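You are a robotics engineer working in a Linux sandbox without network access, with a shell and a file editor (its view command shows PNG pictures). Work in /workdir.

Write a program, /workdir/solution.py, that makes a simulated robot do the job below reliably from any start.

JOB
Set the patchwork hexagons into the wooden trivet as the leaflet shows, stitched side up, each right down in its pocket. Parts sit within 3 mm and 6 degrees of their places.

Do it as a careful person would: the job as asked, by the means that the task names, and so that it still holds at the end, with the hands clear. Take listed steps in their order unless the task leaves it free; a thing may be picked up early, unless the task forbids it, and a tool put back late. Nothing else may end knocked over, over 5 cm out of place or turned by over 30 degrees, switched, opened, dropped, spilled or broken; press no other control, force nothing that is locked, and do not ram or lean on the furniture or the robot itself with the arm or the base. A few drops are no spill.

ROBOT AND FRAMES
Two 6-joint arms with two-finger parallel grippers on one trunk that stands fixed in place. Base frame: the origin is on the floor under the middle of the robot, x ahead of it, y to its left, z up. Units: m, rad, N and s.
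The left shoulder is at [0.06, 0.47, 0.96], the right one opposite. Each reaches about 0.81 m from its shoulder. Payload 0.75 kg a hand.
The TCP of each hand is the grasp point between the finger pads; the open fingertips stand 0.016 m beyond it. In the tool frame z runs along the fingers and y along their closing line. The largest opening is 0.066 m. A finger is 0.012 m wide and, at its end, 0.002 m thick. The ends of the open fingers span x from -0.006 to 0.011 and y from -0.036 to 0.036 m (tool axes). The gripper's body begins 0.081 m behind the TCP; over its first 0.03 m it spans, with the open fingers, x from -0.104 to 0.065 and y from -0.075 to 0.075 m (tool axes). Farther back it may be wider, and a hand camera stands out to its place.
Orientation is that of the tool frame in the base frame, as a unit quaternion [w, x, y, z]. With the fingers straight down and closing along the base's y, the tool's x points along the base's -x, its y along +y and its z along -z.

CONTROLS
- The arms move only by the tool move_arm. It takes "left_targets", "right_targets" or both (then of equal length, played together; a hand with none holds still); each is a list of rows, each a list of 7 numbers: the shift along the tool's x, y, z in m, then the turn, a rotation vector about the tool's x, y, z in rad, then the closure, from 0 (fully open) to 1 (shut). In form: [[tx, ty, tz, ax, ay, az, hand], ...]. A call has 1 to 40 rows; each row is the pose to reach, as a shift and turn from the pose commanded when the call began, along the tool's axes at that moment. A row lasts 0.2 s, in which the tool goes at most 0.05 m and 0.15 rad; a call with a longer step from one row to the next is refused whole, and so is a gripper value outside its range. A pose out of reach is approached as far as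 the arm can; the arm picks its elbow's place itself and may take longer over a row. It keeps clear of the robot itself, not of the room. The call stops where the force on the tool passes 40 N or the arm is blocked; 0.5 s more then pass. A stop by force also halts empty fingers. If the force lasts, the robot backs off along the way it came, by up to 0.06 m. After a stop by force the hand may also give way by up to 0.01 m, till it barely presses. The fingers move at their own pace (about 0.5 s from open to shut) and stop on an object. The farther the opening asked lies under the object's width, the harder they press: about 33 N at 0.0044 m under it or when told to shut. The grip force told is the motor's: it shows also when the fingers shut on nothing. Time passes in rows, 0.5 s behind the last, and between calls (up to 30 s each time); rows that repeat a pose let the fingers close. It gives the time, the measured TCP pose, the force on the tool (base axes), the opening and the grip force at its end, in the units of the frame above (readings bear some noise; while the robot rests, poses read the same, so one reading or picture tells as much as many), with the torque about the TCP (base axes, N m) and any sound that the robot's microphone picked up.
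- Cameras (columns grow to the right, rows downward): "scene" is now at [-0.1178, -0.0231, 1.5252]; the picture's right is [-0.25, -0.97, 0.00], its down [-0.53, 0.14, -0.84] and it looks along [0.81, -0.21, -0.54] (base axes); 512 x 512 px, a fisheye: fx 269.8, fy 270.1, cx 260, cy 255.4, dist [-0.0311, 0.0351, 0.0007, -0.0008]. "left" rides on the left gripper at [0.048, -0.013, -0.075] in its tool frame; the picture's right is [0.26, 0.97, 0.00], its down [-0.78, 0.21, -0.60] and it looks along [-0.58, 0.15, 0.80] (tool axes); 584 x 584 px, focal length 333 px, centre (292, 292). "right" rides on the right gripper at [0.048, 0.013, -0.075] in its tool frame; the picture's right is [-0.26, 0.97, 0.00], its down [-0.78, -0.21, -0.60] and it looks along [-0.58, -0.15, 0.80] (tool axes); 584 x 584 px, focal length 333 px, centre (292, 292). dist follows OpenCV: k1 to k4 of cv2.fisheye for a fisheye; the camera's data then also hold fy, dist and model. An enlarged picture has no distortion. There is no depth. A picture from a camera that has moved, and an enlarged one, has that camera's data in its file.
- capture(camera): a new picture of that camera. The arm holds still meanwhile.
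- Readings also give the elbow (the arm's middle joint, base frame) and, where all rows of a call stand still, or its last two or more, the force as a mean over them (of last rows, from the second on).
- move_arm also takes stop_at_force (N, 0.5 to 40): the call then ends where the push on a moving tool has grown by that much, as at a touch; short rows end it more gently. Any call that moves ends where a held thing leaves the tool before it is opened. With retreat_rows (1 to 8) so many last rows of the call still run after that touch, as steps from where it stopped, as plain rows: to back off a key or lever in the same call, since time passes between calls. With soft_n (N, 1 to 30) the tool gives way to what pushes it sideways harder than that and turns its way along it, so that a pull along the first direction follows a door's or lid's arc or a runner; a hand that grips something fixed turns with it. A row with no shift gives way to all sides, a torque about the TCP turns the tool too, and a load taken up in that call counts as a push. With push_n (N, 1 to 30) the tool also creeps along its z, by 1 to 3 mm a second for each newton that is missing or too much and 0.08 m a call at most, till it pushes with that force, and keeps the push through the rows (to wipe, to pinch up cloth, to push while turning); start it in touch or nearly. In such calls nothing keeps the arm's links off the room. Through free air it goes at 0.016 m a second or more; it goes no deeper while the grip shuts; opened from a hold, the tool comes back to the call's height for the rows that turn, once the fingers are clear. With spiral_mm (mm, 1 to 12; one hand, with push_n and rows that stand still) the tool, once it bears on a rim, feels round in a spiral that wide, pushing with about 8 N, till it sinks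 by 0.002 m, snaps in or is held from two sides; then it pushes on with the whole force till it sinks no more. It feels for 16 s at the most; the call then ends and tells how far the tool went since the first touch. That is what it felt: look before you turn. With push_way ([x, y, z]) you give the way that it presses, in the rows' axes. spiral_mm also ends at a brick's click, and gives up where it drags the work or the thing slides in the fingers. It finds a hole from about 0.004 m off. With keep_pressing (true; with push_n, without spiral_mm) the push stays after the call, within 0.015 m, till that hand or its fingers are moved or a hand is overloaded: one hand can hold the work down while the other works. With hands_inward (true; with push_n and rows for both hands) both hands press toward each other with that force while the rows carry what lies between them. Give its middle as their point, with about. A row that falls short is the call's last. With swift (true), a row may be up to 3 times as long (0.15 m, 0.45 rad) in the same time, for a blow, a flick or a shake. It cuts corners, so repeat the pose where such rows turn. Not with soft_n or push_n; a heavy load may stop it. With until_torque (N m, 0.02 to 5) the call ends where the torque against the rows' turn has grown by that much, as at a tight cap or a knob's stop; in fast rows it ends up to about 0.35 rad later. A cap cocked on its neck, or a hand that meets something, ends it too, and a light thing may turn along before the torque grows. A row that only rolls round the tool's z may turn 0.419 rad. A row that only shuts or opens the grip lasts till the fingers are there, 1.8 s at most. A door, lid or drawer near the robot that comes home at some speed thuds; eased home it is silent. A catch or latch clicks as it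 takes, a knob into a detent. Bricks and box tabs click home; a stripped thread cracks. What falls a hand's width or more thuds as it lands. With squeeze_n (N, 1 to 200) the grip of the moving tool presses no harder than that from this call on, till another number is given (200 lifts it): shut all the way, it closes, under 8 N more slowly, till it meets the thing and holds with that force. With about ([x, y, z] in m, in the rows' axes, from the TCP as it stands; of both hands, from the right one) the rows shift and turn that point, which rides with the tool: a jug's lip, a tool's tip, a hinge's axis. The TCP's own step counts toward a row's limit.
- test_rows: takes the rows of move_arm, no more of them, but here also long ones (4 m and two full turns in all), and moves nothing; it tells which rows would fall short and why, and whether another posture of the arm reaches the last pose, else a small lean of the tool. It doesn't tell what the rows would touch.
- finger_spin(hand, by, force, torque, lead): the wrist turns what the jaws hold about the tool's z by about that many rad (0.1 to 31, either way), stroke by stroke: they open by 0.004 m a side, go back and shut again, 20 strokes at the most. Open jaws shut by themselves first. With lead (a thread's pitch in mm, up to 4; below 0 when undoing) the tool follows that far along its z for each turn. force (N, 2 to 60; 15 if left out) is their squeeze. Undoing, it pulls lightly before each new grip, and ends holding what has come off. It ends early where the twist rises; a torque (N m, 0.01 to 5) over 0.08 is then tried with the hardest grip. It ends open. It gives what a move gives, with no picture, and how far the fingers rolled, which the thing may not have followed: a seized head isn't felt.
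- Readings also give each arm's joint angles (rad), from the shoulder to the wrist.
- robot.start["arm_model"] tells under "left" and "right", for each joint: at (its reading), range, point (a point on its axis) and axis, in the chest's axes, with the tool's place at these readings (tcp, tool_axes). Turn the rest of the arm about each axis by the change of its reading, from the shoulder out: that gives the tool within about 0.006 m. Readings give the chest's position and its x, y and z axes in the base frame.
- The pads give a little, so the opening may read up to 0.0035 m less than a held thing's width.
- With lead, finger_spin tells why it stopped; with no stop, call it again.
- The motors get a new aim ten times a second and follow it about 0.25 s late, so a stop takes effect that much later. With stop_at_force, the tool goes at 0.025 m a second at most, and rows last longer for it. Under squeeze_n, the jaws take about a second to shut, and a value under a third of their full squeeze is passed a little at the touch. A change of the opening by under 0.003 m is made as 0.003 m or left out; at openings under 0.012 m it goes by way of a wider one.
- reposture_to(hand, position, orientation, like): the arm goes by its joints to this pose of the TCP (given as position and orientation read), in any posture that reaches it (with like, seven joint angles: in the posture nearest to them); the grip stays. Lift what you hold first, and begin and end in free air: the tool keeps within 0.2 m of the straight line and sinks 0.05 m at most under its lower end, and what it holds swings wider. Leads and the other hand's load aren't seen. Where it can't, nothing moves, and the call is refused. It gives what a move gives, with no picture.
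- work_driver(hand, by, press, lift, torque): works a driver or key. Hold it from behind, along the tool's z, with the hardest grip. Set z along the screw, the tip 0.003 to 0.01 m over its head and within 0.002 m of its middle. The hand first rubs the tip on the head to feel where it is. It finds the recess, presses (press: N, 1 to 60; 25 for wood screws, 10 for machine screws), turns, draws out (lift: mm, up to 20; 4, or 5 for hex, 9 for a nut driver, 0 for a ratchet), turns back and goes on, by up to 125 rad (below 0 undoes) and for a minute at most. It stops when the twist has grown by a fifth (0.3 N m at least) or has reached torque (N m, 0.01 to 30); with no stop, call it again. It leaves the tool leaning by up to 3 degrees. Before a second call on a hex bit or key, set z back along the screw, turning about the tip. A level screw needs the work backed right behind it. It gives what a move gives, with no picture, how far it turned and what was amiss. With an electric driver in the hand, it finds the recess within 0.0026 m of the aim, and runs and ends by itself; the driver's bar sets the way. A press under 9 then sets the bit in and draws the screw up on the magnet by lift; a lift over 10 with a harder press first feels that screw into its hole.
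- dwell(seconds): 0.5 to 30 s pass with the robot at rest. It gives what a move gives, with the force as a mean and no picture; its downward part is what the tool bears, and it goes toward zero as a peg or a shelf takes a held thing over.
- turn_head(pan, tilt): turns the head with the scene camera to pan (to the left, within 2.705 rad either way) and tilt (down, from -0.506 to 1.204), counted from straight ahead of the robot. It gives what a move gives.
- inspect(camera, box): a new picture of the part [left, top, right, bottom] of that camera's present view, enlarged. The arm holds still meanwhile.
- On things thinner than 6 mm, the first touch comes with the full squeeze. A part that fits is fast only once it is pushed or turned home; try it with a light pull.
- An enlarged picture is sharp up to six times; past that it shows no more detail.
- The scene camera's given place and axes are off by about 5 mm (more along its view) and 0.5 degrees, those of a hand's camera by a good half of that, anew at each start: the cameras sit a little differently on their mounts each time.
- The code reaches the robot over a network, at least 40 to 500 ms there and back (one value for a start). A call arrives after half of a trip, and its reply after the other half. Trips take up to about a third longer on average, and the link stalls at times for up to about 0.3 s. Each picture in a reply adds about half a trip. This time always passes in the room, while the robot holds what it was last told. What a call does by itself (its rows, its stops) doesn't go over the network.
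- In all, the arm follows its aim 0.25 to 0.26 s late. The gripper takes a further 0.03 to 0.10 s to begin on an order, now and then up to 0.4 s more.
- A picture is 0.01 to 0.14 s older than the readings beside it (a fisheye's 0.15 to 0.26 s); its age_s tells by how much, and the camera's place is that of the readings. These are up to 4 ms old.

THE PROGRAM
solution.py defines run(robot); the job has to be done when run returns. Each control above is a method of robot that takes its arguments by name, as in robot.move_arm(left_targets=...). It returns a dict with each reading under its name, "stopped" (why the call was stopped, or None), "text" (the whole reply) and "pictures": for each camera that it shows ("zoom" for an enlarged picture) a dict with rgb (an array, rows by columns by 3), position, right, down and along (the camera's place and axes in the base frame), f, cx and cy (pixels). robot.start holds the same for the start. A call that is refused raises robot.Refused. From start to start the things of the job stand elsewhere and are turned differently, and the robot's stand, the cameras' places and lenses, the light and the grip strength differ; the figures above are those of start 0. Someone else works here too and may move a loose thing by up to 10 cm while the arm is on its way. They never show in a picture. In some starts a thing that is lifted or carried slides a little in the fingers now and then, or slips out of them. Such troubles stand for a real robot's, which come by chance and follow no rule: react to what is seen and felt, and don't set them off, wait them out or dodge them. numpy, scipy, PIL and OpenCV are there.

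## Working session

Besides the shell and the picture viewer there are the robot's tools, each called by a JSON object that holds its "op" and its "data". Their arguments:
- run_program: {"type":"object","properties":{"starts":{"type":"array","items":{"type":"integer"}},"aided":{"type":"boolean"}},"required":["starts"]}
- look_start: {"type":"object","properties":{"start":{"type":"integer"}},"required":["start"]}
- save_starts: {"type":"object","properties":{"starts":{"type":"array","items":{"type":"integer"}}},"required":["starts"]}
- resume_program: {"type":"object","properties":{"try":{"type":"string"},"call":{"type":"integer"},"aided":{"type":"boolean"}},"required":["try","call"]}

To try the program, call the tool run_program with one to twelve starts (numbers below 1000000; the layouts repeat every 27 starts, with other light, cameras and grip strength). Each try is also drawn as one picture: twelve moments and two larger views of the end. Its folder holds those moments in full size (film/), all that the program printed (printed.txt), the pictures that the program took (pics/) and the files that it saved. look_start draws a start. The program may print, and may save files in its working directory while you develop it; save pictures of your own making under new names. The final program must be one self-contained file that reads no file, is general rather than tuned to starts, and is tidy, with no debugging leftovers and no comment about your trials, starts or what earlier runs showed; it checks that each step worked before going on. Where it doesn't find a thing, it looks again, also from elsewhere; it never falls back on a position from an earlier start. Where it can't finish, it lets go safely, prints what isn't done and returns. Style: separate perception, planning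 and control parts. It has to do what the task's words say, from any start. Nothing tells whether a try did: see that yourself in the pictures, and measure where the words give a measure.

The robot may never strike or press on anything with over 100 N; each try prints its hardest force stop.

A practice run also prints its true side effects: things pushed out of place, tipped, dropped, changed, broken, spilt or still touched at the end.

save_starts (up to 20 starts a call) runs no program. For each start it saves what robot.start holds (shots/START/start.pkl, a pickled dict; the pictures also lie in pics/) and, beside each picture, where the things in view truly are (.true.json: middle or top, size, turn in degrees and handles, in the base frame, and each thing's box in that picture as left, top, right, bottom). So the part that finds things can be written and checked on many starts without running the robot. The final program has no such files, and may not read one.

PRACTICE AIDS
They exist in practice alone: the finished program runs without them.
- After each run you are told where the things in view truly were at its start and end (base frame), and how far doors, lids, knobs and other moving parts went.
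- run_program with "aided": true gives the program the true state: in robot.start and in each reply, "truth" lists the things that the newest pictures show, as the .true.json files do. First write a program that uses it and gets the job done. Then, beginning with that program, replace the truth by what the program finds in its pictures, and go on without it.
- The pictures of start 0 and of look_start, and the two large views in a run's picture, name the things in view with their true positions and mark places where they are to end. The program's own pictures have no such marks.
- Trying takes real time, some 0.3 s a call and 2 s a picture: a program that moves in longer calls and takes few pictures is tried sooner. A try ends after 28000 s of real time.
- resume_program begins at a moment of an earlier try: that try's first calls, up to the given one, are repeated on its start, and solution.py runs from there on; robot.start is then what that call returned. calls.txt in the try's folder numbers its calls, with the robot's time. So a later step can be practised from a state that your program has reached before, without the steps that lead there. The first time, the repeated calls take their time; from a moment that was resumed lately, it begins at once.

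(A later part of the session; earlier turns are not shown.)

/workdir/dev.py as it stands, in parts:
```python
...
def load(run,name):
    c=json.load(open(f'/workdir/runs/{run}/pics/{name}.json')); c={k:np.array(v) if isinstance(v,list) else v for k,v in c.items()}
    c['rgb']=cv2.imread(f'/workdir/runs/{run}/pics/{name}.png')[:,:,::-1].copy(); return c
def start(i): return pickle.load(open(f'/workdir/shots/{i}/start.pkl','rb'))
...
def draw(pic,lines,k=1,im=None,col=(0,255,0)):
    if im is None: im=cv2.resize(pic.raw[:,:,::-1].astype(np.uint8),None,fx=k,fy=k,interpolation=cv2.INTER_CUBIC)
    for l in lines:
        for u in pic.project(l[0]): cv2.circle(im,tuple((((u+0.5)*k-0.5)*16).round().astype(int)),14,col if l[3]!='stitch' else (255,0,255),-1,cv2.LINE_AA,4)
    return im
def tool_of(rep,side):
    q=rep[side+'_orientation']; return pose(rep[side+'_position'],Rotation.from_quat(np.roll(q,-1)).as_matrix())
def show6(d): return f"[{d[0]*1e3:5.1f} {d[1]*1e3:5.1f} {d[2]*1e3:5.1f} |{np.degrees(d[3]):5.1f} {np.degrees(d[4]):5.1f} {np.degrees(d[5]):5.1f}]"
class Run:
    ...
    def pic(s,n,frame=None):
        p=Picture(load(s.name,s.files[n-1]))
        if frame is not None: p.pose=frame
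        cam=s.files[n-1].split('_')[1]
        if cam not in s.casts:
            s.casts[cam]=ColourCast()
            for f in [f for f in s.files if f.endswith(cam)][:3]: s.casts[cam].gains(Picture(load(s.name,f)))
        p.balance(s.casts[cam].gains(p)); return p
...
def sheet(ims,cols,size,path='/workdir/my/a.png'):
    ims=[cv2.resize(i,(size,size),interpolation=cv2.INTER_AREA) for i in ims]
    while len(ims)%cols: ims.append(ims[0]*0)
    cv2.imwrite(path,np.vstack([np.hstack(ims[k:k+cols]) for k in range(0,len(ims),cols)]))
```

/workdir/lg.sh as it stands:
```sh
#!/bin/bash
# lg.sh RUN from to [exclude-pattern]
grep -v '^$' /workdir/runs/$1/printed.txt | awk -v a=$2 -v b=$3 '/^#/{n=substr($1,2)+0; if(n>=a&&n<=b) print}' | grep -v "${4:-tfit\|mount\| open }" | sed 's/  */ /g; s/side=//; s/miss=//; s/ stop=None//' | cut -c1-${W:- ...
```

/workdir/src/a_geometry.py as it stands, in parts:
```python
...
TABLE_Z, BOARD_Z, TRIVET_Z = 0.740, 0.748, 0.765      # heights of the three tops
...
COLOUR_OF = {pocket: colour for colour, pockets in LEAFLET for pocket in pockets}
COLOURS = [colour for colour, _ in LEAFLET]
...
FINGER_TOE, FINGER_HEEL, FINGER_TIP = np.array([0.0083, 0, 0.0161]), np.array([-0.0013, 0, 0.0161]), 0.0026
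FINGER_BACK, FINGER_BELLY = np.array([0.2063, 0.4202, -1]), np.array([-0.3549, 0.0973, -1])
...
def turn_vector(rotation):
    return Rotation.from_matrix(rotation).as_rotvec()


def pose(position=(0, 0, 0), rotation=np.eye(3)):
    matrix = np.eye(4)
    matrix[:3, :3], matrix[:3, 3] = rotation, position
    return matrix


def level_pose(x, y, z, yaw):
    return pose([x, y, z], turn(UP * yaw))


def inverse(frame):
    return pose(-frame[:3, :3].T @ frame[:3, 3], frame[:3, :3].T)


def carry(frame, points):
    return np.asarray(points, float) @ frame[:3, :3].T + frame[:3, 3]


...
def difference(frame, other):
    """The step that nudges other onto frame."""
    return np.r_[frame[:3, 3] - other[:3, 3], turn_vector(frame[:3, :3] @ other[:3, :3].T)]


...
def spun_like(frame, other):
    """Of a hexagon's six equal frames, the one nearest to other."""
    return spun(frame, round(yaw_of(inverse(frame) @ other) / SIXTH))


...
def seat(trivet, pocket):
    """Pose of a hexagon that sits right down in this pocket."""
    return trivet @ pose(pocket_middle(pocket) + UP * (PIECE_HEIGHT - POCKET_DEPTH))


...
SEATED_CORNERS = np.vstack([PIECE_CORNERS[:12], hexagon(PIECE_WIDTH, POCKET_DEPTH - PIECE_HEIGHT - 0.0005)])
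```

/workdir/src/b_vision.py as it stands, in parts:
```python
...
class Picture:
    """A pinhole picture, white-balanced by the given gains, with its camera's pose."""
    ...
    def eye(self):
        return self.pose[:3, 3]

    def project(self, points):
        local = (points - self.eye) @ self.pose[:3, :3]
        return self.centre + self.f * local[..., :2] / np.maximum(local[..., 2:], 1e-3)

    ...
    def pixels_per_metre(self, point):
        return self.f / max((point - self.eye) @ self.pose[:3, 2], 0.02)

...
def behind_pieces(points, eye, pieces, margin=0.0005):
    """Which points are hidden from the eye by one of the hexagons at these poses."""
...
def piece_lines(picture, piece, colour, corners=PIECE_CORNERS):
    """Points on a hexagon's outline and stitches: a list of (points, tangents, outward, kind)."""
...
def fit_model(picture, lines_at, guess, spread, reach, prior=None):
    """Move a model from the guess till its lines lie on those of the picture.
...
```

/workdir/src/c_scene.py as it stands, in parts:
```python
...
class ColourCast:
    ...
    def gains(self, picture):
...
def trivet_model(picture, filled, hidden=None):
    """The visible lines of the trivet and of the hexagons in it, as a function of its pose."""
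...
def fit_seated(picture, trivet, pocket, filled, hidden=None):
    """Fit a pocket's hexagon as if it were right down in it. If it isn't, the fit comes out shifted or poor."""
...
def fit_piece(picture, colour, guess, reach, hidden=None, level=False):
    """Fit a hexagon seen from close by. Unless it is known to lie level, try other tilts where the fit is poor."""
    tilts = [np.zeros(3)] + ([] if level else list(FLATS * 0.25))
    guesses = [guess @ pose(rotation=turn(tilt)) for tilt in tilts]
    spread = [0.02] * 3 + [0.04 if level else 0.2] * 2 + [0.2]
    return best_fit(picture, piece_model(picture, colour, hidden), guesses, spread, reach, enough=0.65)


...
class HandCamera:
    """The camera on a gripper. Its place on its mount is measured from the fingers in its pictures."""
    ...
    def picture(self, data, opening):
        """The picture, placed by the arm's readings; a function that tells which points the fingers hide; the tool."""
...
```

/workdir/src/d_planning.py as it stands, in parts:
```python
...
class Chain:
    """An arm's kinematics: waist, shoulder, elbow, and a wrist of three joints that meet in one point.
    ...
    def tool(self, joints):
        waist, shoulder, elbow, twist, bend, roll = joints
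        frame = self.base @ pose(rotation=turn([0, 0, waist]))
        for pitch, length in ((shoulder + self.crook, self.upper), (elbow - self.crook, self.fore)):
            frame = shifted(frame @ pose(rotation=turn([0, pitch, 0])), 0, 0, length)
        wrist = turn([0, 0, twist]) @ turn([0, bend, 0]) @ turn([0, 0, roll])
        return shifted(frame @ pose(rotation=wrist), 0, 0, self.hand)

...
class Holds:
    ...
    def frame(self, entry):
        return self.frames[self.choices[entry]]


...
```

```bash
cd /workdir; export OMP_NUM_THREADS=1; cat > d3.py <<'E'
from dev import *
for run in sys.argv[1:]:
    R=Run(run); S=start(int(run.split('start')[1]))
    ch={s:Chain(S,s) for s in('left','right')}
    def ct(r,s): return ch[s].tool(np.array(r[s+"_joint angles"])[Chain.MOVING]*ch[s].signs)
    M={'left':[],'right':[]}; r=None
    for n,t,d in R.D:
        if t=='call' and 'left_position' in d['reply']: r=d['reply']
        if t=='call' and d['name']=='capture' and d['kw']['camera']!='scene':
            side=d['kw']['camera']; c=json.load(open(f'runs/{run}/pics/{R.files[n-1]}.json'))
            P=pose(c['position'],Rotation.from_matrix(np.c_[c['right'],c['down'],c['along']]).as_matrix())
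            M[side].append((inverse(tool_of(r,side))@P,inverse(ct(r,side))@P))
    for s in M:
        c=json.load(open(f'runs/{run}/pics/000_{s}.json')) if glob.glob(f'runs/{run}/pics/000_{s}.json') else S['pictures'][s]
        P=pose(c['position'],Rotation.from_matrix(np.c_[c['right'],c['down'],c['along']]).as_matrix())
        g=inverse(ct(S,s))@P; g2=inverse(tool_of(S,s))@P
        A=np.array([difference(m[0],g) for m in M[s]]); B=np.array([difference(m[1],g) for m in M[s]])
        print(run,s,len(A),'start read-chain',show6(difference(g2,g)),'\n  read mean',show6(A.mean(0)),'sd',show6(A.std(0)),'\n  chain mean',show6(B.mean(0)),'sd',show6(B.std(0)), np.round(g[:3,3]*1e3,1))
E
python d3.py 011_start23 011_start2 011_start19 011_start1
```

```text
011_start23 left 30 start read-chain [  0.2  -0.4   0.7 |  0.0   0.1   0.0] 
  read mean [ -0.7  -1.2   0.2 |  0.1   0.2   0.1] sd [  0.4   0.7   0.3 |  0.1   0.1   0.1] 
  chain mean [ -0.7  -1.3   0.2 |  0.1   0.2   0.0] sd [  0.5   0.7   0.5 |  0.1   0.1   0.1] [ 48.7 -11.7 -75.2]
011_start23 right 35 start read-chain [  0.5   0.1   0.2 | -0.0   0.2  -0.1] 
  read mean [  2.5   0.1   0.7 |  0.1   0.3  -0.2] sd [  0.3   0.5   0.5 |  0.0   0.1   0.0] 
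  chain mean [  2.6   0.1   0.7 |  0.1   0.2  -0.1] sd [  0.4   0.7   0.6 |  0.0   0.1   0.1] [ 46.5  12.9 -74.7]
011_start2 left 74 start read-chain [  0.5  -0.0  -0.4 |  0.1  -0.0   0.1] 
  read mean [ -0.8  -0.4  -0.8 |  0.1   0.0   0.1] sd [  0.2   0.7   0.2 |  0.1   0.1   0.1] 
  chain mean [ -0.8  -0.4  -0.7 |  0.1  -0.0   0.1] sd [  0.4   0.7   0.3 |  0.1   0.1   0.1] [ 48.6 -12.1 -74.3]
011_start2 right 44 start read-chain [ -0.2  -0.5  -0.4 | -0.1  -0.0   0.0] 
  read mean [  1.3  -0.6   0.2 | -0.0   0.1   0.0] sd [  0.4   0.7   0.3 |  0.1   0.1   0.0] 
  chain mean [  1.2  -0.6   0.2 | -0.0   0.0   0.1] sd [  0.4   0.7   0.4 |  0.1   0.1   0.0] [ 47.4  13.9 -74.2]
011_start19 left 137 start read-chain [  0.4  -0.2  -0.6 |  0.1   0.1   0.0] 
  read mean [ -0.5  -2.3  -1.3 |  0.0   0.2   0.0] sd [  0.7   0.7   0.4 |  0.1   0.1   0.1] 
  chain mean [ -0.4  -2.2  -1.0 | -0.0   0.1   0.0] sd [  0.6   0.6   0.5 |  0.1   0.1   0.1] [ 47.7 -11.1 -73.6]
011_start19 right 92 start read-chain [  0.3   0.3  -0.2 | -0.0   0.1   0.0] 
  read mean [  2.1   2.3  -0.0 | -0.1   0.1  -0.1] sd [  0.8   0.6   0.5 |  0.1   0.1   0.1] 
  chain mean [  1.8   2.4   0.0 | -0.1   0.1  -0.0] sd [  0.9   0.6   0.6 |  0.1   0.1   0.1] [ 46.4  11.8 -74.1]
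011_start1 left 31 start read-chain [ -0.2   0.0   0.2 | -0.1   0.1   0.0] 
  read mean [  0.8  -1.5   0.4 |  0.0   0.0   0.0] sd [  0.6   0.4   0.5 |  0.1   0.1   0.0] 
  chain mean [  0.7  -1.7   0.4 |  0.1  -0.0  -0.0] sd [  0.7   0.4   0.6 |  0.1   0.1   0.1] [ 47.6 -12.1 -75.2]
011_start1 right 63 start read-chain [ -0.4  -0.1   0.5 | -0.1   0.0   0.1] 
  read mean [ -0.3   2.2  -0.1 |  0.0   0.1   0.1] sd [  0.7   0.5   0.4 |  0.1   0.1   0.1] 
  chain mean [ -0.2   2.1  -0.2 |  0.0   0.0   0.1] sd [  0.8   0.6   0.5 |  0.1   0.1   0.1] [ 49.4  11.7 -73.6]
```

```bash
cd /workdir; export OMP_NUM_THREADS=1; cat > d4.py <<'E'
from dev import *
for run in sys.argv[1:]:
    R=Run(run); S=start(int(run.split('start')[1]))
    ch={s:Chain(S,s) for s in('left','right')}
    def ct(r,s): return ch[s].tool(np.array(r[s+"_joint angles"])[Chain.MOVING]*ch[s].signs)
    M={'left':[],'right':[]}; r=None
    def PP(c): return pose(c['position'],Rotation.from_matrix(np.c_[c['right'],c['down'],c['along']]).as_matrix())
    for s in M: M[s].append((ct(S,s),PP(S['pictures'][s]),'start'))
    for n,t,d in R.D:
        if t=='call' and 'left_position' in d['reply']: r=d['reply']; nm=d['name']
        if t=='call' and d['name']=='capture' and d['kw']['camera']!='scene':
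            side=d['kw']['camera']; c=json.load(open(f'runs/{run}/pics/{R.files[n-1]}.json'))
            M[side].append((ct(r,side),PP(c),nm))
    for s in M:
        A=np.vstack([np.c_[T[:3,:3],np.eye(3)] for T,P,_ in M[s]]); b=np.concatenate([P[:3,3]-T[:3,3] for T,P,_ in M[s]])
        x=np.linalg.lstsq(A,b,rcond=None)[0]; res=(b-A@x).reshape(-1,3)*1e3; k=np.array([m[2] for m in M[s]])
        print(run,s,np.round(x*1e3,2),'start res',res[0].round(2),'move sd',res[k=='move_arm'].std(0).round(2),'max',abs(res[k=='move_arm']).max(0).round(1),'swing',res[k=='reposture_to'].mean(0).round(2),res[k=='reposture_to'].std(0).round(2))
        R0=M[s][0][0][:3,:3].T@M[s][0][1][:3,:3]
        rr=np.degrees([turn_vector(P[:3,:3]@(T[:3,:3]@R0).T) for T,P,_ in M[s][1:]]); print('   rot',rr.mean(0).round(2),rr.std(0).round(2))
E
python d4.py 011_start23 011_start2 011_start19 011_start1 011_start8; cat runs/011_start23/pics/002_*.json | head -40
```

```text
011_start23 left [ 48.01 -12.75 -74.05  -0.57   0.74   0.81] start res [-0.06  0.33  0.37] move sd [0.29 0.35 0.47] max [0.7 0.6 1.4] swing [ 0.31 -0.14 -0.33] [0.29 0.32 0.29]
   rot [ 0.03 -0.14  0.01] [0.14 0.07 0.1 ]
011_start23 right [ 47.85  12.74 -74.52   1.43   0.39   0.2 ] start res [-0.04 -0.21 -0.04] move sd [0.28 0.29 0.59] max [0.7 0.6 2.1] swing [ 0.16  0.09 -0.1 ] [0.14 0.32 0.69]
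   rot [ 0.12 -0.19  0.12] [0.08 0.06 0.04]
011_start2 left [ 48.09 -12.84 -74.44  -0.77   0.4    0.39] start res [ 0.22  0.31 -0.47] move sd [0.3  0.24 0.4 ] max [1.  0.6 1.1] swing [ 0.26 -0.07  0.02] [0.37 0.3  0.27]
   rot [ 0.1  -0.08 -0.03] [0.06 0.07 0.06]
011_start2 right [ 48.24  12.92 -74.71   0.95   0.43  -0.34] start res [-0.13  0.56 -0.17] move sd [0.31 0.29 0.44] max [0.6 0.6 1. ] swing [-0.03  0.01 -0.23] [0.32 0.23 0.41]
   rot [ 0.05 -0.02 -0.05] [0.05 0.05 0.05]
011_start19 left [ 47.89 -12.7  -74.15  -0.16   1.13   0.  ] start res [ 0.3   0.48 -0.57] move sd [0.28 0.31 0.46] max [0.9 0.7 1.1] swing [ 0.09 -0.19  0.01] [0.29 0.28 0.37]
   rot [-0.08 -0.11 -0.01] [0.08 0.07 0.07]
011_start19 right [ 48.3   12.78 -75.11   1.65  -0.9   -0.95] start res [ 0.27 -0.05 -0.04] move sd [0.29 0.3  0.46] max [0.9 0.7 1.1] swing [0.16 0.22 0.09] [0.33 0.45 0.18]
   rot [-0.02 -0.1  -0.03] [0.07 0.06 0.09]
011_start1 left [ 48.23 -12.92 -74.76   0.87   0.82   0.13] start res [-0.27 -0.03  0.32] move sd [0.31 0.33 0.45] max [0.7 0.7 0.8] swing [0.28 0.11 0.17] [0.15 0.11 0.38]
   rot [0.06 0.01 0.06] [0.06 0.08 0.05]
011_start1 right [ 49.34  13.07 -73.7    0.24  -1.16  -0.09] start res [-0.28 -0.19 -0.02] move sd [0.31 0.32 0.45] max [1.  0.6 1.2] swing [ 0.05  0.24 -0.11] [0.19 0.28 0.43]
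   rot [ 0.1  -0.   -0.06] [0.06 0.06 0.06]
011_start8 left [ 47.96 -12.75 -74.43  -1.43   0.12   0.54] start res [-0.15  0.06 -0.05] move sd [0.28 0.32 0.49] max [0.8 0.7 1.2] swing [ 0.3 -0.3  0.1] [0.29 0.36 0.41]
   rot [ 0.08 -0.11  0.02] [0.13 0.08 0.08]
011_start8 right [ 48.38  12.72 -74.97   1.07   1.51  -0.89] start res [-0.08 -0.17  0.42] move sd [0.27 0.33 0.54] max [0.6 0.8 1.6] swing [0.31 0.01 0.32] [0.25 0.35 0.23]
   rot [ 0.1  -0.05 -0.01] [0.08 0.09 0.06]cat: 'runs/011_start23/pics/002_*.json': No such file or directory
```

```bash
cd /workdir; for r in runs/011_*; do echo "== $r"; grep -h -B1 "UNSEAT" $r/printed.txt | grep -v "^--" | cut -c1-100 | paste - - ;  grep -h "PRESS\|ASKEW" $r/printed.txt | cut -c1-100; done 2>&1 | sed 's/  */ /g'
```

```text
== runs/011_start1
#116 ASKEW pocket=(1, -1) miss=[ 0.6 0.7 0.0 | -0.0 -0.0 6.9] sc=0.5257
#119 PRESS pocket=(1, -1) miss=[ -0.7 0.6 3.0 | 4.3 -9.7 3.5]
 arm.go(down[0], opening=PRESS_OPENING)
== runs/011_start10
== runs/011_start12
#63 ASKEW pocket=(-1.5, 0) miss=[ 3.3 4.8 0.0 | -0.0 -0.0 0.1] sc=0.3724
#66 PRESS pocket=(-1.5, 0) miss=[ -3.0 4.7 6.8 | 1.2 1.5 0.2]
#67 ASKEW pocket=(-1.5, 0) miss=[ 2.5 1.1 0.0 | -0.0 -0.0 1.6] sc=0.4945
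#70 PRESS pocket=(-1.5, 0) miss=[ 0.4 2.2 3.9 | 10.3 1.3 -0.3]
#71 ASKEW pocket=(-1.5, 0) miss=[ 2.6 0.8 -0.0 | -0.0 -0.0 0.6] sc=0.5141
#74 PRESS pocket=(-1.5, 0) miss=[ 1.2 2.1 3.9 | 10.7 5.8 -0.2]
#75 ASKEW pocket=(-1.5, 0) miss=[ 2.5 0.8 0.0 | -0.0 -0.0 0.6] sc=0.4995
== runs/011_start15
#102 ASKEW pocket=(-1.5, 0) miss=[ -2.4 1.3 0.0 | 0.0 0.0 -0.8] sc=0.371
#105 PRESS pocket=(-1.5, 0) miss=[ -0.4 -1.7 4.2 |-12.0 -0.4 -2.9]
== runs/011_start17
== runs/011_start19
#76 PRESS pocket=(1.5, 0) miss=[ 0.1 0.2 -1.9 | 1.0 0.0 -0.6]
#77 ASKEW pocket=(1.5, 0) miss=[ 2.0 -1.5 -0.0 | 0.0 0.0 -0.4] sc=0.5319
#80 PRESS pocket=(1.5, 0) miss=[ 0.1 0.2 -2.2 | 1.5 -1.0 -0.2]
#81 ASKEW pocket=(1.5, 0) miss=[ 2.0 -1.8 0.0 | -0.0 0.0 -1.0] sc=0.4475
#84 PRESS pocket=(1.5, 0) miss=[ 0.1 0.1 -3.2 | 6.5 -2.5 -0.0]
#85 ASKEW pocket=(1.5, 0) miss=[ 2.0 -1.6 -0.0 | -0.0 0.0 -0.8] sc=0.5463
== runs/011_start2
#93 check worst=2.6985 low=0.2356	#93 UNSEAT pockets=[(-1.5, 0)]
#118 check worst=3.1355 low=0.2253	#118 UNSEAT pockets=[(-1.5, 0)]
#94 PRESS pocket=(-1.5, 0) miss=[ -0.0 0.5 -1.1 | 1.4 -1.4 -0.5]
#119 PRESS pocket=(-1.5, 0) miss=[ 0.2 0.1 -1.0 | 1.6 -0.2 -0.3]
== runs/011_start23
#71 check worst=8.0216 low=0.2653	#71 UNSEAT pockets=[(-1.5, 0)]
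#75 check worst=8.2787 low=0.2321	#75 UNSEAT pockets=[(-1.5, 0)]
#72 PRESS pocket=(-1.5, 0) miss=[ -0.5 0.9 4.0 | 3.9 8.7 -0.2]
#76 PRESS pocket=(-1.5, 0) miss=[ 0.7 1.0 3.9 | 10.2 0.6 -2.5]
#77 ASKEW pocket=(-1.5, 0) miss=[ 1.6 0.2 0.0 | -0.0 -0.0 -0.4] sc=0.4998
#80 PRESS pocket=(-1.5, 0) miss=[ 0.7 0.9 3.7 | 10.0 0.6 -2.5]
#81 ASKEW pocket=(-1.5, 0) miss=[ 1.6 0.1 0.0 | -0.0 -0.0 -0.7] sc=0.5165
== runs/011_start24
== runs/011_start4
== runs/011_start5
== runs/011_start8
#191 check worst=4.1859 low=0.2747	#191 UNSEAT pockets=[(-0.5, 2)]
#167 ASKEW pocket=(-0.5, 2) miss=[ -2.4 6.0 0.0 | 0.0 -0.0 -2.7] sc=0.3598
#170 PRESS pocket=(-0.5, 2) miss=[ -7.2 -0.2 5.8 | 2.5 -0.2 -5.1]
#192 PRESS pocket=(-0.5, 2) miss=[ 0.5 0.0 3.4 | 5.7 9.0 -1.2]
```

```bash
cd /workdir; for r in runs/011_*; do grep -h "mount" $r/printed.txt | head -3| cut -c1-100; done | sed 's/  */ /g' | head -20; ./lg.sh 011_start4 40 62 "tfit\|mount\| open \|move\|held\|set "
```

```text
#3 mount d=[ 0.7 0.7 -2.3 | 0.2 0.1 -0.0] q=0.9703
#22 mount d=[ 0.7 -0.6 6.8 | 0.0 -0.0 -0.1] q=0.9715
#3 mount d=[ 4.7 -4.6 -5.1 | 0.0 -0.0 0.3] q=0.9434
#24 mount d=[ -2.1 -1.9 6.0 | -0.1 0.1 0.1] q=0.9861
#3 mount d=[ 4.5 -0.5 -3.6 | -0.0 0.1 -0.0] q=0.979
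#22 mount d=[ -1.5 1.1 -2.7 | 0.1 -0.1 -0.0] q=0.9609
#3 mount d=[ 1.2 -4.1 2.7 | 0.0 -0.2 -0.1] q=0.9665
#36 mount d=[ -2.1 0.1 3.4 | 0.0 -0.1 -0.1] q=0.9629
#3 mount d=[ -2.2 3.6 3.3 | 0.1 0.0 -0.2] q=0.9861
#25 mount d=[ -1.8 1.2 0.7 | -0.0 -0.1 0.1] q=0.9596
#3 mount d=[ -6.7 2.3 6.6 | -0.1 -0.2 0.1] q=0.9864
#26 mount d=[ 0.9 1.5 -2.5 | -0.0 -0.1 0.1] q=0.9822
#3 mount d=[ -6.4 3.8 2.6 | -0.2 -0.2 0.2] q=0.9833
#23 mount d=[ -1.7 2.4 -2.6 | -0.1 -0.0 0.1] q=0.9056
#3 mount d=[ 1.0 1.8 0.2 | -0.1 -0.2 0.1] q=0.9844
#23 mount d=[ 0.5 -0.3 -2.4 | -0.1 -0.1 0.3] q=0.9805
#3 mount d=[ -0.0 2.3 -2.4 | -0.0 0.0 0.0] q=0.9776
#22 mount d=[ -0.0 2.5 -0.2 | -0.0 0.0 -0.0] q=0.9732
#3 mount d=[ 0.4 1.8 0.1 | -0.1 0.0 0.2] q=0.9892
#25 mount d=[ 2.3 2.5 -2.5 | -0.2 -0.1 0.2] q=0.97
#40 swing r t=169.6
#42 check worst=0.5466 low=0.5998
#42 survey tv=[0.495 0.094] yaw=0.6 q=0.6928 p=r1.26 p1.33 p1.25 b1.34 b1.32 b1.25~ b1.18~ g1.29 g1.25~ g1.16~ g1.10~ spots=130
#42 PLAN left lean=33.0 pocket=(0, 1) cost=0.2289 at=[ 0.384 -0.056 0.765] col=red
#42 swing l t=174.2
#43 piece d=[ 11.2 -15.0 15.3 | -0.8 2.7 0.3] sc=0.8646 st=0.923
#44 piece d=[ 3.0 0.6 1.2 | -0.9 0.9 -0.4] sc=0.918 st=0.9939
#44 straddle off=[-0.4 0.1 -0.3]
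#44 shut o=0.0452
#49 SEATED pocket=(0, 1) [ -0.1 -0.4 -0.0 | 0.0 -0.0 -0.7] sc=0.781
#49 swing l t=206.4
#51 check worst=0.5096 low=0.5894
#51 survey tv=[0.495 0.094] yaw=0.5 q=0.711 p=p1.30 p1.25 b1.44 b1.31 b1.22~ b1.19~ g1.29 g1.24~ g1.17~ g1.11~ spots=138
#51 PLAN left lean=28.0 pocket=(-1.5, 0) cost=0.01 at=[0.456 0.279 0.765] col=pink
#51 swing l t=210.6
#52 NOPIECE
#52 swing l t=213.4
#54 check worst=0.5221 low=0.5694
#54 survey tv=[0.495 0.094] yaw=0.5 q=0.7111 p=p1.31 p1.30 b1.44 b1.31 b1.24~ b1.21~ g1.28 g1.26~ g1.16~ g1.11~ spots=138
#54 PLAN left lean=28.0 pocket=(-1.5, 0) cost=0.01 at=[0.456 0.279 0.765] col=pink
#54 swing l t=217.7
#55 NOPIECE
#55 swing l t=220.6
#57 check worst=0.5155 low=0.5978
#57 survey tv=[0.495 0.094] yaw=0.5 q=0.6986 p=p1.27 b1.43 b1.31 b1.24~ b1.20~ g1.29 g1.27~ g1.16~ g1.11~ spots=167
#57 PLAN right lean=28.0 pocket=(-1.5, 0) cost=0.01 at=[ 0.582 -0.178 0.765] col=pink
#57 swing r t=224.8
#58 piece d=[ -3.8 3.8 -0.9 | -0.4 -0.4 -5.4] sc=0.8473 st=0.7025
#59 piece d=[ -0.5 -0.7 0.7 | -0.5 0.5 -0.1] sc=0.8406 st=0.806
#59 straddle off=[-0.4 -1. 0.3]
#59 shut o=0.0452
```

```bash
cd /workdir; export OMP_NUM_THREADS=1; for r in runs/011_*; do echo $r $(grep -h "NOPIECE\|NOTRIVET" $r/printed.txt | tr '\n' ' '); done; cat > d5.py <<'E'
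from dev import *
ims=[]
for a in sys.argv[1:]:
    run,k=a.split(':'); R=Run('011_start'+run if '_' not in run else run); k=int(k)
    rec=[d for n,t,d in R.D if n==k and t in('piece','held','set','SEATED','ASKEW') and '_d' in d]
    if rec:
        d=rec[-1]['_d']; pic=R.pic(k,d[0]); im=draw(pic,piece_lines(pic,d[1],d[2]),2,col=(255,255,0))
    else: im=draw(R.pic(k),[],2)
    cv2.putText(im,a,(10,50),0,2,(0,0,255),3); ims.append(im)
sheet(ims,min(len(ims),2 if len(ims)<5 else 3 if len(ims)<10 else 4),700 if len(ims)<5 else 500 if len(ims)<10 else 400)
E
```

```text
runs/011_start1 #4 NOPIECE
runs/011_start10
runs/011_start12
runs/011_start15 #110 NOPIECE
runs/011_start17
runs/011_start19
runs/011_start2 #51 NOPIECE
runs/011_start23 #85 NOPIECE
runs/011_start24 #127 NOPIECE
runs/011_start4 #4 NOPIECE #52 NOPIECE #55 NOPIECE
runs/011_start5
runs/011_start8 #52 NOPIECE #100 NOPIECE
```

```bash
cd /workdir; export OMP_NUM_THREADS=1; for a in 1:4 15:110 2:51 24:127 4:4 8:52 8:100; do r=${a%:*}; n=${a#*:}; ./lg.sh 011_start$r $((n-3)) $((n+3)) | grep "PLAN" | cut -c1-110 | sed "s/^/$r /"; done; python d5.py 1:4 15:110 2:51 24:127 4:4 4:52 8:52 8:100 19:77
```

```text
1 #2 PLAN left lean=37.0 pocket=(-0.5, 0) cost=0.1442 at=[0.608 0.122 0.765] col=yellow
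1 #5 PLAN left lean=37.0 pocket=(-0.5, 0) cost=0.2051 at=[0.614 0.172 0.765] col=yellow
15 #108 PLAN left lean=44.0 pocket=(1.5, 0) cost=1.4791 at=[0.51 0.15 0.765] col=pink
15 #112 PLAN left lean=40.0 pocket=(1.5, 0) cost=1.0561 at=[0.597 0.188 0.765] col=pink
2 #50 PLAN left lean=33.0 pocket=(1.5, 0) cost=0.2731 at=[0.438 0.235 0.765] col=pink
2 #53 PLAN left lean=33.0 pocket=(1.5, 0) cost=0.2928 at=[0.438 0.234 0.765] col=pink
24 #125 PLAN right lean=28.0 pocket=(-0.5, -2) cost=0.01 at=[ 0.603 -0.136 0.765] col=green
24 #129 PLAN right lean=28.0 pocket=(-0.5, -2) cost=0.0183 at=[ 0.478 -0.222 0.765] col=green
4 #2 PLAN left lean=28.0 pocket=(0.5, 0) cost=0.01 at=[0.539 0.28 0.765] col=yellow
4 #5 PLAN left lean=28.0 pocket=(0.5, 0) cost=0.01 at=[0.622 0.28 0.765] col=yellow
8 #51 PLAN left lean=28.0 pocket=(-1.5, 0) cost=0.01 at=[0.518 0.227 0.765] col=pink
8 #54 PLAN left lean=28.0 pocket=(-1.5, 0) cost=0.01 at=[0.519 0.227 0.765] col=pink
8 #98 PLAN left lean=33.0 pocket=(-1, 1) cost=0.2951 at=[0.661 0.325 0.765] col=blue
8 #102 PLAN left lean=33.0 pocket=(-1, 1) cost=0.2951 at=[0.623 0.257 0.765] col=blue
```

View /workdir/my/a.png

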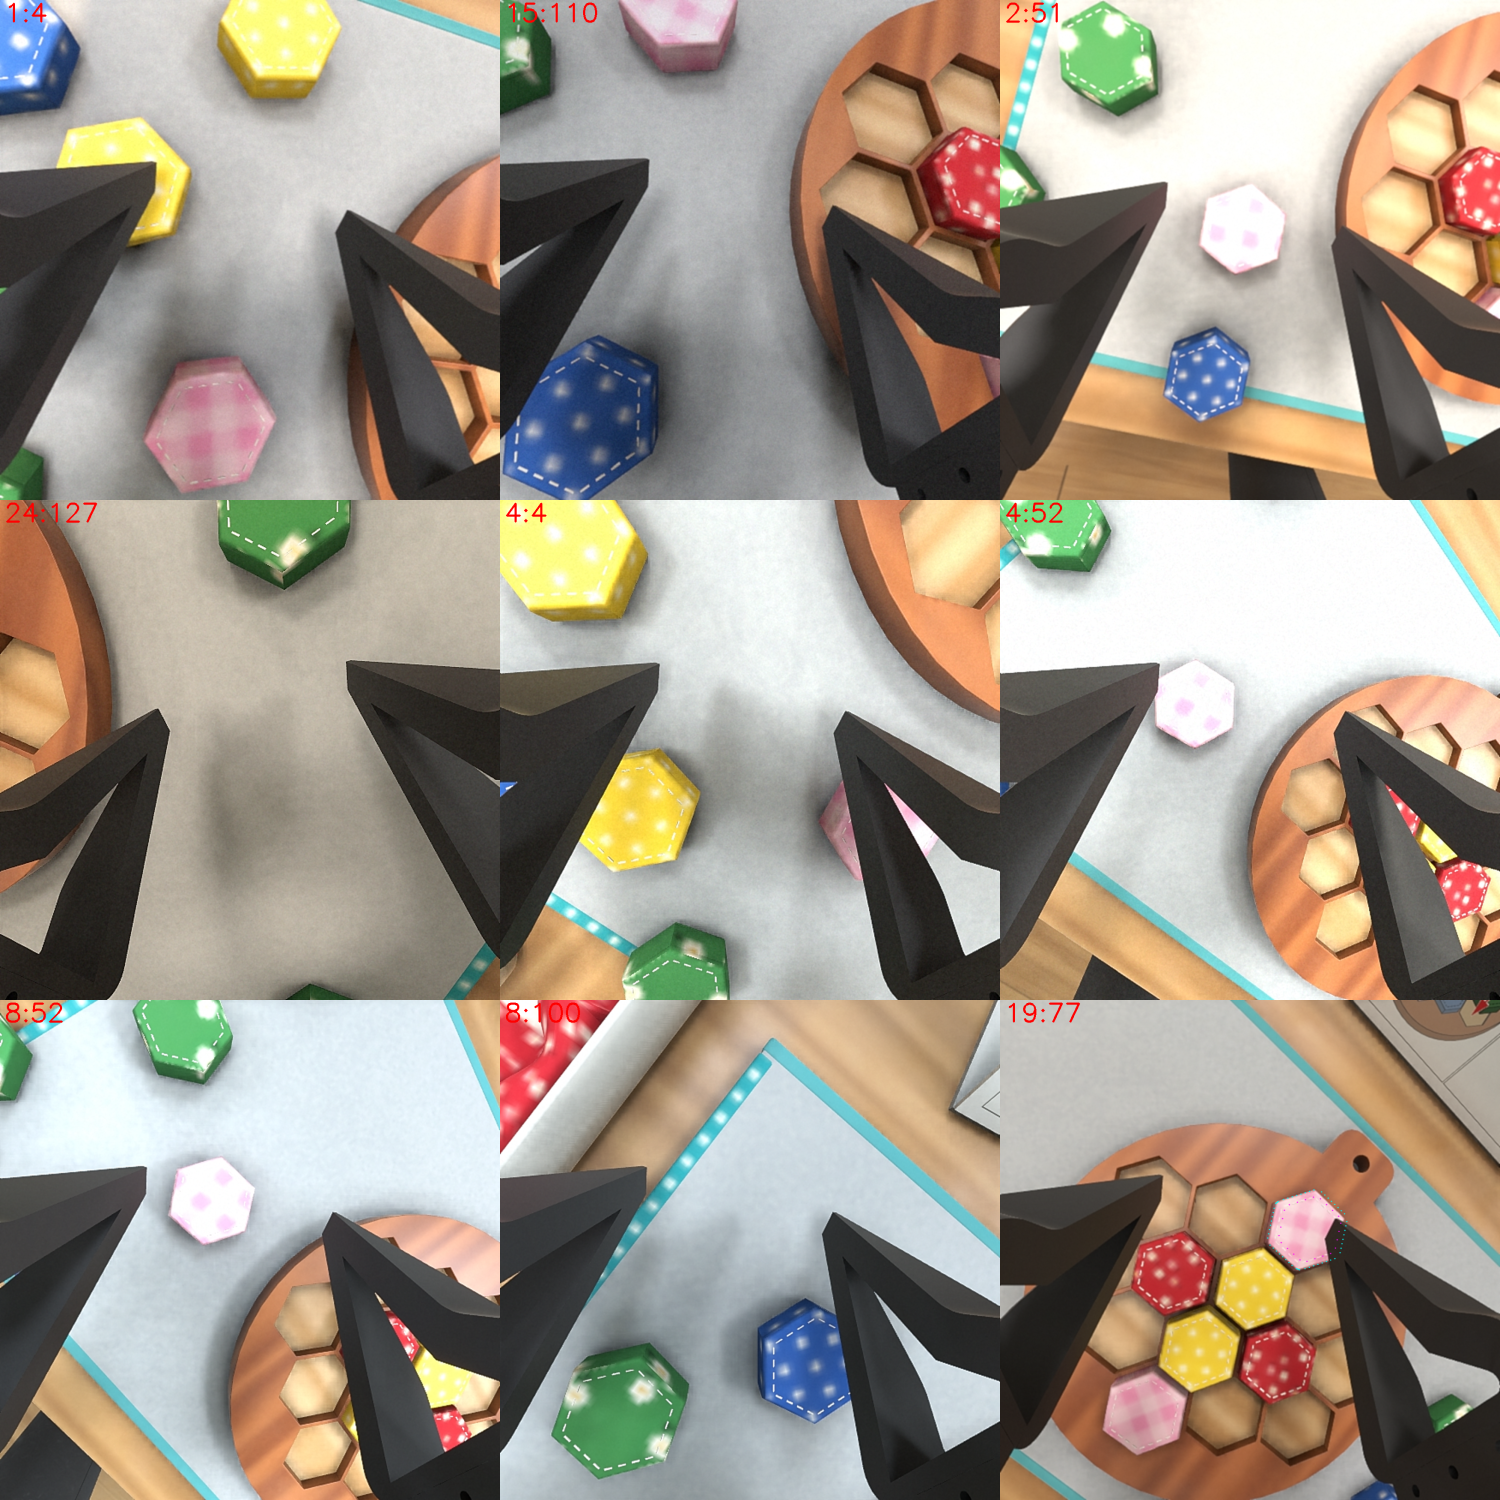

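```bash
cd /workdir; export OMP_NUM_THREADS=1; cat > d6.py <<'E'
from dev import *
def crop(pic,frame,lines,size=480,half=0.04):
    c=pic.project(frame[:3,3]); h=half*pic.pixels_per_metre(frame[:3,3]); k=size/(2*h)
    M=np.array([[k,0,size/2-k*c[0]],[0,k,size/2-k*c[1]]]); im=cv2.warpAffine(pic.raw[:,:,::-1].astype(np.uint8),M,(size,size),flags=cv2.INTER_CUBIC)
    for ls,col in lines:
        for l in ls:
            for u in pic.project(l[0]): cv2.circle(im,tuple(((u*k+M[:,2])*16).round().astype(int)),24,col,-1,cv2.LINE_AA,4)
    return im
if __name__=='__main__':
    ims=[]
    for run,k in (('011_start19',77),('011_start19',81),('011_start23',69)):
        R=Run(run); d=[d for n,t,d in R.D if n==k and t in('SEATED','ASKEW')][0]; P,f,c,tv,fl=d['_d']; pic=R.pic(k,P)
        ims.append(crop(pic,f,[(piece_lines(pic,f,c,SEATED_CORNERS),(255,0,0)),(piece_lines(pic,seat(tv,d['pocket']),c,SEATED_CORNERS),(0,200,0))]))
    for run,k in (('011_start2',93),('011_start2',118),('011_start23',71)):
        R=Run(run); d=[d for n,t,d in R.D if n==k and t=='check'][0]['_d']; fl=list(d); sv=[d for n,t,d in R.D if n==k and t=='survey'][0]
        pic=R.pic(k); tv=fit_model(pic,trivet_model(pic,fl),level_pose(*sv['tv'],TRIVET_Z,np.radians(sv['yaw'])),[0.02]*3+[0.01,0.01,0.1],0.006).pose
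        f=fit_seated(pic,tv,(-1.5,0),fl).pose
        ims.append(crop(pic,f,[(piece_lines(pic,f,'pink',SEATED_CORNERS),(255,0,0)),(piece_lines(pic,seat(tv,(-1.5,0)),'pink',SEATED_CORNERS),(0,200,0))]))
    sheet(ims,3,480)
E
python d6.py
```

```text
(no output)
```

View /workdir/my/a.png

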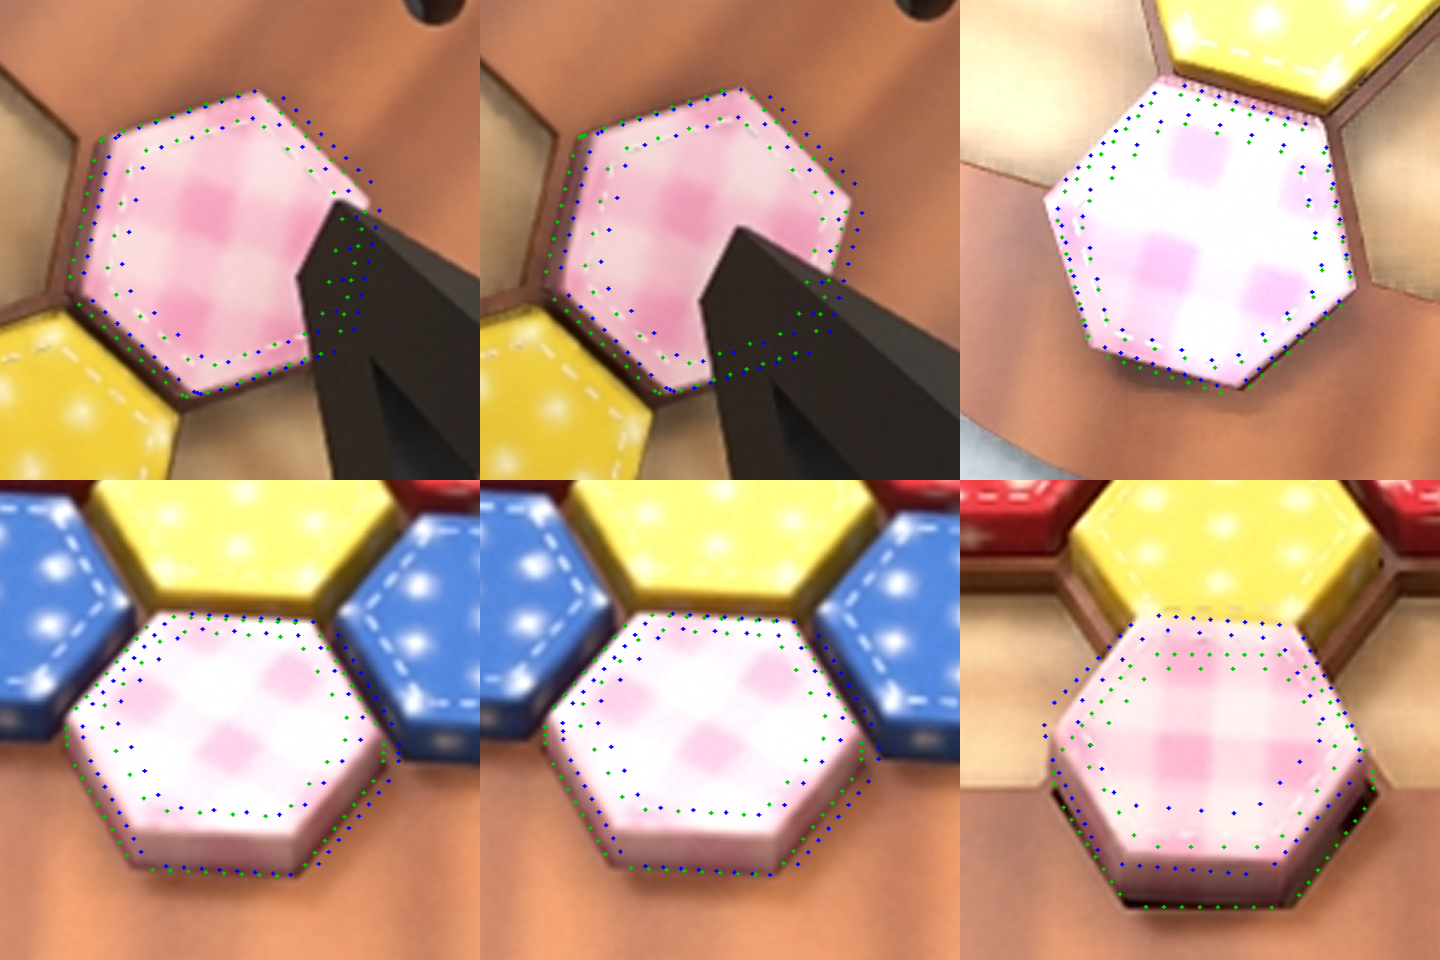

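```bash
cd /workdir; export OMP_NUM_THREADS=1; cp -r src src_v2; cat > mkset.py <<'E'
# builds a light data set of pictures with reference poses
from dev import *
from multiprocessing import Pool
def one(run):
    R=Run(run); out=[]; st=int(run.split('start')[1]); opening={'left':0.066,'right':0.066}
    S=start(st); cams={}
    tvs={n:d for n,t,d in R.D if t=='survey'}
    col=None
    for n,t,d in R.D:
        if t=='call' and 'left_opening' in d['reply']: opening={s:d['reply'][s+'_opening'] for s in opening}
        if t=='PLAN': col=d['col']; at=d['at']
        if t in('piece','held','SEATED','ASKEW','NOPIECE','check'):
            pic=R.pic(n); f=R.files[n-1]; side=f.split('_')[1]; gains=R.casts[side].gains(pic)
            rec=dict(run=run,n=n,tag=t,file=f,gains=gains,side=side,opening=opening.get(side))
            if side in opening:
                if side not in cams:
                    cams[side]=HandCamera(S['pictures'][side],tool_of(S,side))
                p,_,tool=cams[side].picture(load(run,f),opening[side]); rec['mount']=cams[side].mount; rec['P']=p.pose
            if t=='check':
                sv=tvs[n]; fl=list(d['_d']); rec.update(filled=fl,trivet=fit_model(pic,trivet_model(pic,fl),level_pose(*sv['tv'],TRIVET_Z,np.radians(sv['yaw'])),[0.02]*3+[0.01,0.01,0.1],0.006).pose,old=d['_d'])
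            elif t=='NOPIECE': rec.update(colour=col,piece=pose(at))
            else:
                rec.update(P=d['_d'][0],piece=d['_d'][1],colour=d['_d'][2],sc=d['sc'])
                if t in('SEATED','ASKEW'): rec.update(trivet=d['_d'][3],filled=d['_d'][4],pocket=d['pocket'])
            out.append(rec)
    return out
if __name__=='__main__':
    runs=[r.split('/')[-1] for r in sorted(glob.glob('runs/011_*'))]
    with Pool(4) as p: D=sum(p.map(one,runs),[])
    pickle.dump(D,open('set011.pkl','wb')); print(len(D))
E
nproc; time python mkset.py
```

```text
1
1656
real	1m8.180s
user	2m2.912s
sys	0m2.898s
```

```bash
cd /workdir; export OMP_NUM_THREADS=1; cat > ev.py <<'E'
from dev import *
from multiprocessing import Pool
D=pickle.load(open('set011.pkl','rb'))
def getpic(r,gain=1.0):
    c=load(r['run'],r['file'])
    if gain!=1: c['rgb']=np.clip(c['rgb']*gain,0,255).round()
    p=Picture(c,r['gains'])
    if 'P' in r: p.pose=r['P']
    return p
def hider(p,r):
    tool=p.pose@inverse(r['mount']); mask=np.zeros(p.raw.shape[:2],np.uint8)
    for mirror in ([1,1,1],[1,-1,1]):
        back=FINGER_TOE+[0,FINGER_TIP,0]
        outline=np.array([FINGER_HEEL,FINGER_TOE,back,back+0.075*FINGER_BACK,FINGER_HEEL+0.09*FINGER_BELLY])
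        cv2.fillPoly(mask,[np.int32(p.project(carry(tool,(outline+[0,r['opening']/2,0])*mirror)).round())],1)
    mask=cv2.dilate(mask,np.ones((9,9),np.uint8))
    def hidden(points):
        c,rr=np.clip(p.project(points).round().astype(int),0,len(mask)-1).T; return mask[rr,c]>0
    return hidden
def miss_of(piece,goal): return difference(inverse(spun_like(goal,piece))@piece,pose())
def pmap(f,xs):
    with Pool(3) as p: return p.map(f,xs,chunksize=4)
def bright(p):
    return np.percentile(p.raw.min(-1),90)
E
cat > e1.py <<'E'
from ev import *
def head(r):
    p=getpic(r); out=[]
    for pk in r['filled']:
        if COLOUR_OF[pk]=='pink':
            f=fit_seated(p,r['trivet'],pk,r['filled']); out.append((r['run'],r['n'],pk,miss_of(f.pose,seat(r['trivet'],pk)),f.score))
    return out
res=sum(pmap(head,[r for r in D if r['tag']=='check']),[])
m=np.array([np.linalg.norm(x[3][:2]) for x in res])*1e3
print(len(m),'head pink miss pct',np.percentile(m,[50,90,99]).round(2),'score',np.percentile([x[4] for x in res],[1,10,50]).round(2))
for x in res:
    if np.linalg.norm(x[3][:2])>0.0013: print(x[0],x[1],x[2],show6(x[3]),round(x[4],2))
def hand(r):
    p=getpic(r); h=hider(p,r); f=fit_seated(p,r['trivet'],r['pocket'],r['filled'],h); g=seat(r['trivet'],r['pocket'])
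    others=[seat(r['trivet'],o) for o in r['filled']]
    fr=fit_piece(p,r['colour'],f.pose,0.003,lambda q:h(q)|behind_pieces(q,p.eye,others,-0.0005))
    return r['run'],r['n'],r['colour'],r['tag'],miss_of(f.pose,g),f.score,miss_of(fr.pose,g),fr.score
res=pmap(hand,[r for r in D if r['tag'] in('SEATED','ASKEW')])
for c in COLOURS:
    A=np.array([x[6] for x in res if x[2]==c and x[3]=='SEATED']); B=np.array([x[4] for x in res if x[2]==c and x[3]=='SEATED'])
    print(c,len(A),'fixed xy',np.percentile(np.hypot(B[:,0],B[:,1])*1e3,[50,90,100]).round(1),'free z',np.percentile(A[:,2]*1e3,[0,10,50,90,100]).round(1),'tilt',np.degrees(np.percentile(np.hypot(A[:,3],A[:,4]),[50,90,100])).round(1))
for x in res:
    if x[3]=='ASKEW' or x[6][2]>0.0012: print(x[0][9:],x[1],x[2],x[3],show6(x[4]),round(x[5],2),show6(x[6]),round(x[7],2))
E
time python e1.py | sed 's/  */ /g'
```

```text
191 head pink miss pct [0.37 0.73 3.42] score [0.2 0.26 0.35]
011_start12 107 (-1.5, 0) [ 2.2 -1.5 0.0 | 0.0 0.0 0.6] 0.29
011_start12 119 (-1.5, 0) [ 2.3 -1.5 0.0 | 0.0 0.0 0.9] 0.28
011_start12 132 (-1.5, 0) [ 2.3 -1.5 0.0 | 0.0 0.0 1.3] 0.29
011_start12 182 (-1.5, 0) [ 0.3 -2.6 0.0 | 0.0 0.0 1.2] 0.26
011_start15 163 (-1.5, 0) [ 0.2 -2.0 0.0 | -0.0 -0.0 -0.5] 0.15
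011_start2 93 (-1.5, 0) [ 0.6 -2.6 -0.0 | 0.0 0.0 -1.1] 0.22
011_start2 97 (-1.5, 0) [ 0.3 -2.7 -0.0 | 0.0 0.0 -1.2] 0.22
011_start2 109 (-1.5, 0) [ 0.3 -2.9 -0.0 | 0.0 0.0 -1.4] 0.21
011_start2 118 (-1.5, 0) [ 0.3 -2.9 -0.0 | 0.0 0.0 -1.4] 0.22
011_start2 122 (-1.5, 0) [ 0.4 -2.7 -0.0 | 0.0 0.0 -0.0] 0.21
011_start2 132 (-1.5, 0) [ 0.5 -2.5 -0.0 | 0.0 0.0 -0.1] 0.21
011_start2 141 (-1.5, 0) [ 0.5 -2.6 -0.0 | 0.0 0.0 -0.3] 0.21
011_start2 147 (-1.5, 0) [ 0.5 -2.7 -0.0 | 0.0 0.0 -0.3] 0.22
011_start2 156 (-1.5, 0) [ 0.3 -2.8 -0.0 | 0.0 0.0 -0.3] 0.23
011_start23 71 (-1.5, 0) [ 7.6 2.3 -0.0 | -0.0 0.0 -5.3] 0.26
011_start23 75 (-1.5, 0) [ 8.0 2.0 -0.0 | -0.0 0.0 -8.1] 0.26
yellow 24 fixed xy [0.5 0.6 0.7] free z [-1.4 -0.9 -0.4 -0.2 0. ] tilt [1.2 1.7 2.3]
red 23 fixed xy [0.5 0.7 0.8] free z [-1.5 -1.3 -0.7 1.4 2.1] tilt [1.7 4.6 5.3]
pink 23 fixed xy [0.4 0.9 1.4] free z [-2.8 -1.4 -0.5 -0. 3.9] tilt [ 1.5 3.9 11.3]
blue 34 fixed xy [0.5 0.8 1.1] free z [-2.9 -1.8 -1.1 -0.5 0.1] tilt [2.1 4.4 6.2]
green 33 fixed xy [0.5 1. 1.5] free z [-1.8 -1.3 -0.5 0. 4.3] tilt [ 2.1 3.8 11.6]
1 116 blue ASKEW [ 0.6 0.7 0.0 | -0.0 -0.0 6.9] 0.53 [ -0.3 0.7 3.9 | -6.4 -8.7 3.4] 0.81
10 32 red SEATED [ -0.4 0.3 -0.0 | -0.0 -0.0 -0.2] 0.79 [ -0.2 0.1 2.1 | -2.4 -2.3 -0.4] 0.76
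12 63 pink ASKEW [ 3.3 4.8 0.0 | -0.0 -0.0 0.1] 0.37 [ 2.9 5.1 6.1 | -0.3 1.4 0.2] 0.8
12 67 pink ASKEW [ 2.5 1.1 0.0 | -0.0 -0.0 1.6] 0.49 [ 2.0 0.8 3.2 | 3.4 -9.7 0.6] 0.72
12 71 pink ASKEW [ 2.6 0.8 -0.0 | -0.0 -0.0 0.6] 0.51 [ 2.2 0.3 3.8 | 6.9 -8.9 0.1] 0.65
12 75 pink ASKEW [ 2.5 0.8 0.0 | -0.0 -0.0 0.6] 0.5 [ 2.4 -0.0 3.8 | 10.2 -7.0 0.0] 0.66
15 85 red SEATED [ -0.0 0.4 -0.0 | -0.0 0.0 -0.1] 0.61 [ 0.2 0.1 1.5 | -2.7 3.5 0.3] 0.71
15 102 pink ASKEW [ -2.4 1.3 0.0 | 0.0 0.0 -0.8] 0.37 [ -1.4 1.1 4.1 | 6.6 9.0 -2.4] 0.8
19 77 pink ASKEW [ 2.0 -1.5 -0.0 | 0.0 0.0 -0.4] 0.53 [ 1.0 -0.8 -1.8 | -7.6 -7.7 -0.4] 0.65
19 81 pink ASKEW [ 2.0 -1.8 0.0 | -0.0 0.0 -1.0] 0.45 [ 2.7 -1.6 -8.6 | -5.6 -2.5 -1.9] 0.62
19 85 pink ASKEW [ 2.0 -1.6 -0.0 | -0.0 0.0 -0.8] 0.55 [ 1.1 -0.7 -3.3 |-14.8 -6.5 -0.2] 0.65
2 39 red SEATED [ 0.6 0.2 -0.0 | -0.0 0.0 0.1] 0.65 [ 0.2 0.2 1.7 | -5.2 1.2 -0.0] 0.66
23 69 pink SEATED [ 1.3 0.4 0.0 | 0.0 0.0 -1.5] 0.39 [ 0.9 0.0 3.9 | 5.6 -8.9 -0.1] 0.74
23 73 pink SEATED [ 1.3 -0.3 -0.0 | 0.0 -0.0 -2.6] 0.56 [ 1.0 -0.1 3.8 | 5.4 -10.0 -2.5] 0.83
23 77 pink ASKEW [ 1.6 0.2 0.0 | -0.0 -0.0 -0.4] 0.5 [ 1.2 -0.2 3.9 | 5.6 -8.6 -2.1] 0.79
23 81 pink ASKEW [ 1.6 0.1 0.0 | -0.0 -0.0 -0.7] 0.52 [ 1.2 -0.2 3.9 | 5.5 -8.9 -2.1] 0.8
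8 167 green ASKEW [ -2.4 6.0 0.0 | 0.0 -0.0 -2.7] 0.36 [ -3.7 6.2 6.9 | -1.5 -0.6 -4.9] 0.74
8 171 green SEATED [ 1.3 0.8 0.0 | 0.0 -0.0 -1.3] 0.51 [ 0.7 0.2 4.3 | 11.6 -0.2 -2.3] 0.74
real	0m11.051s
user	0m19.333s
sys	0m1.722s
```

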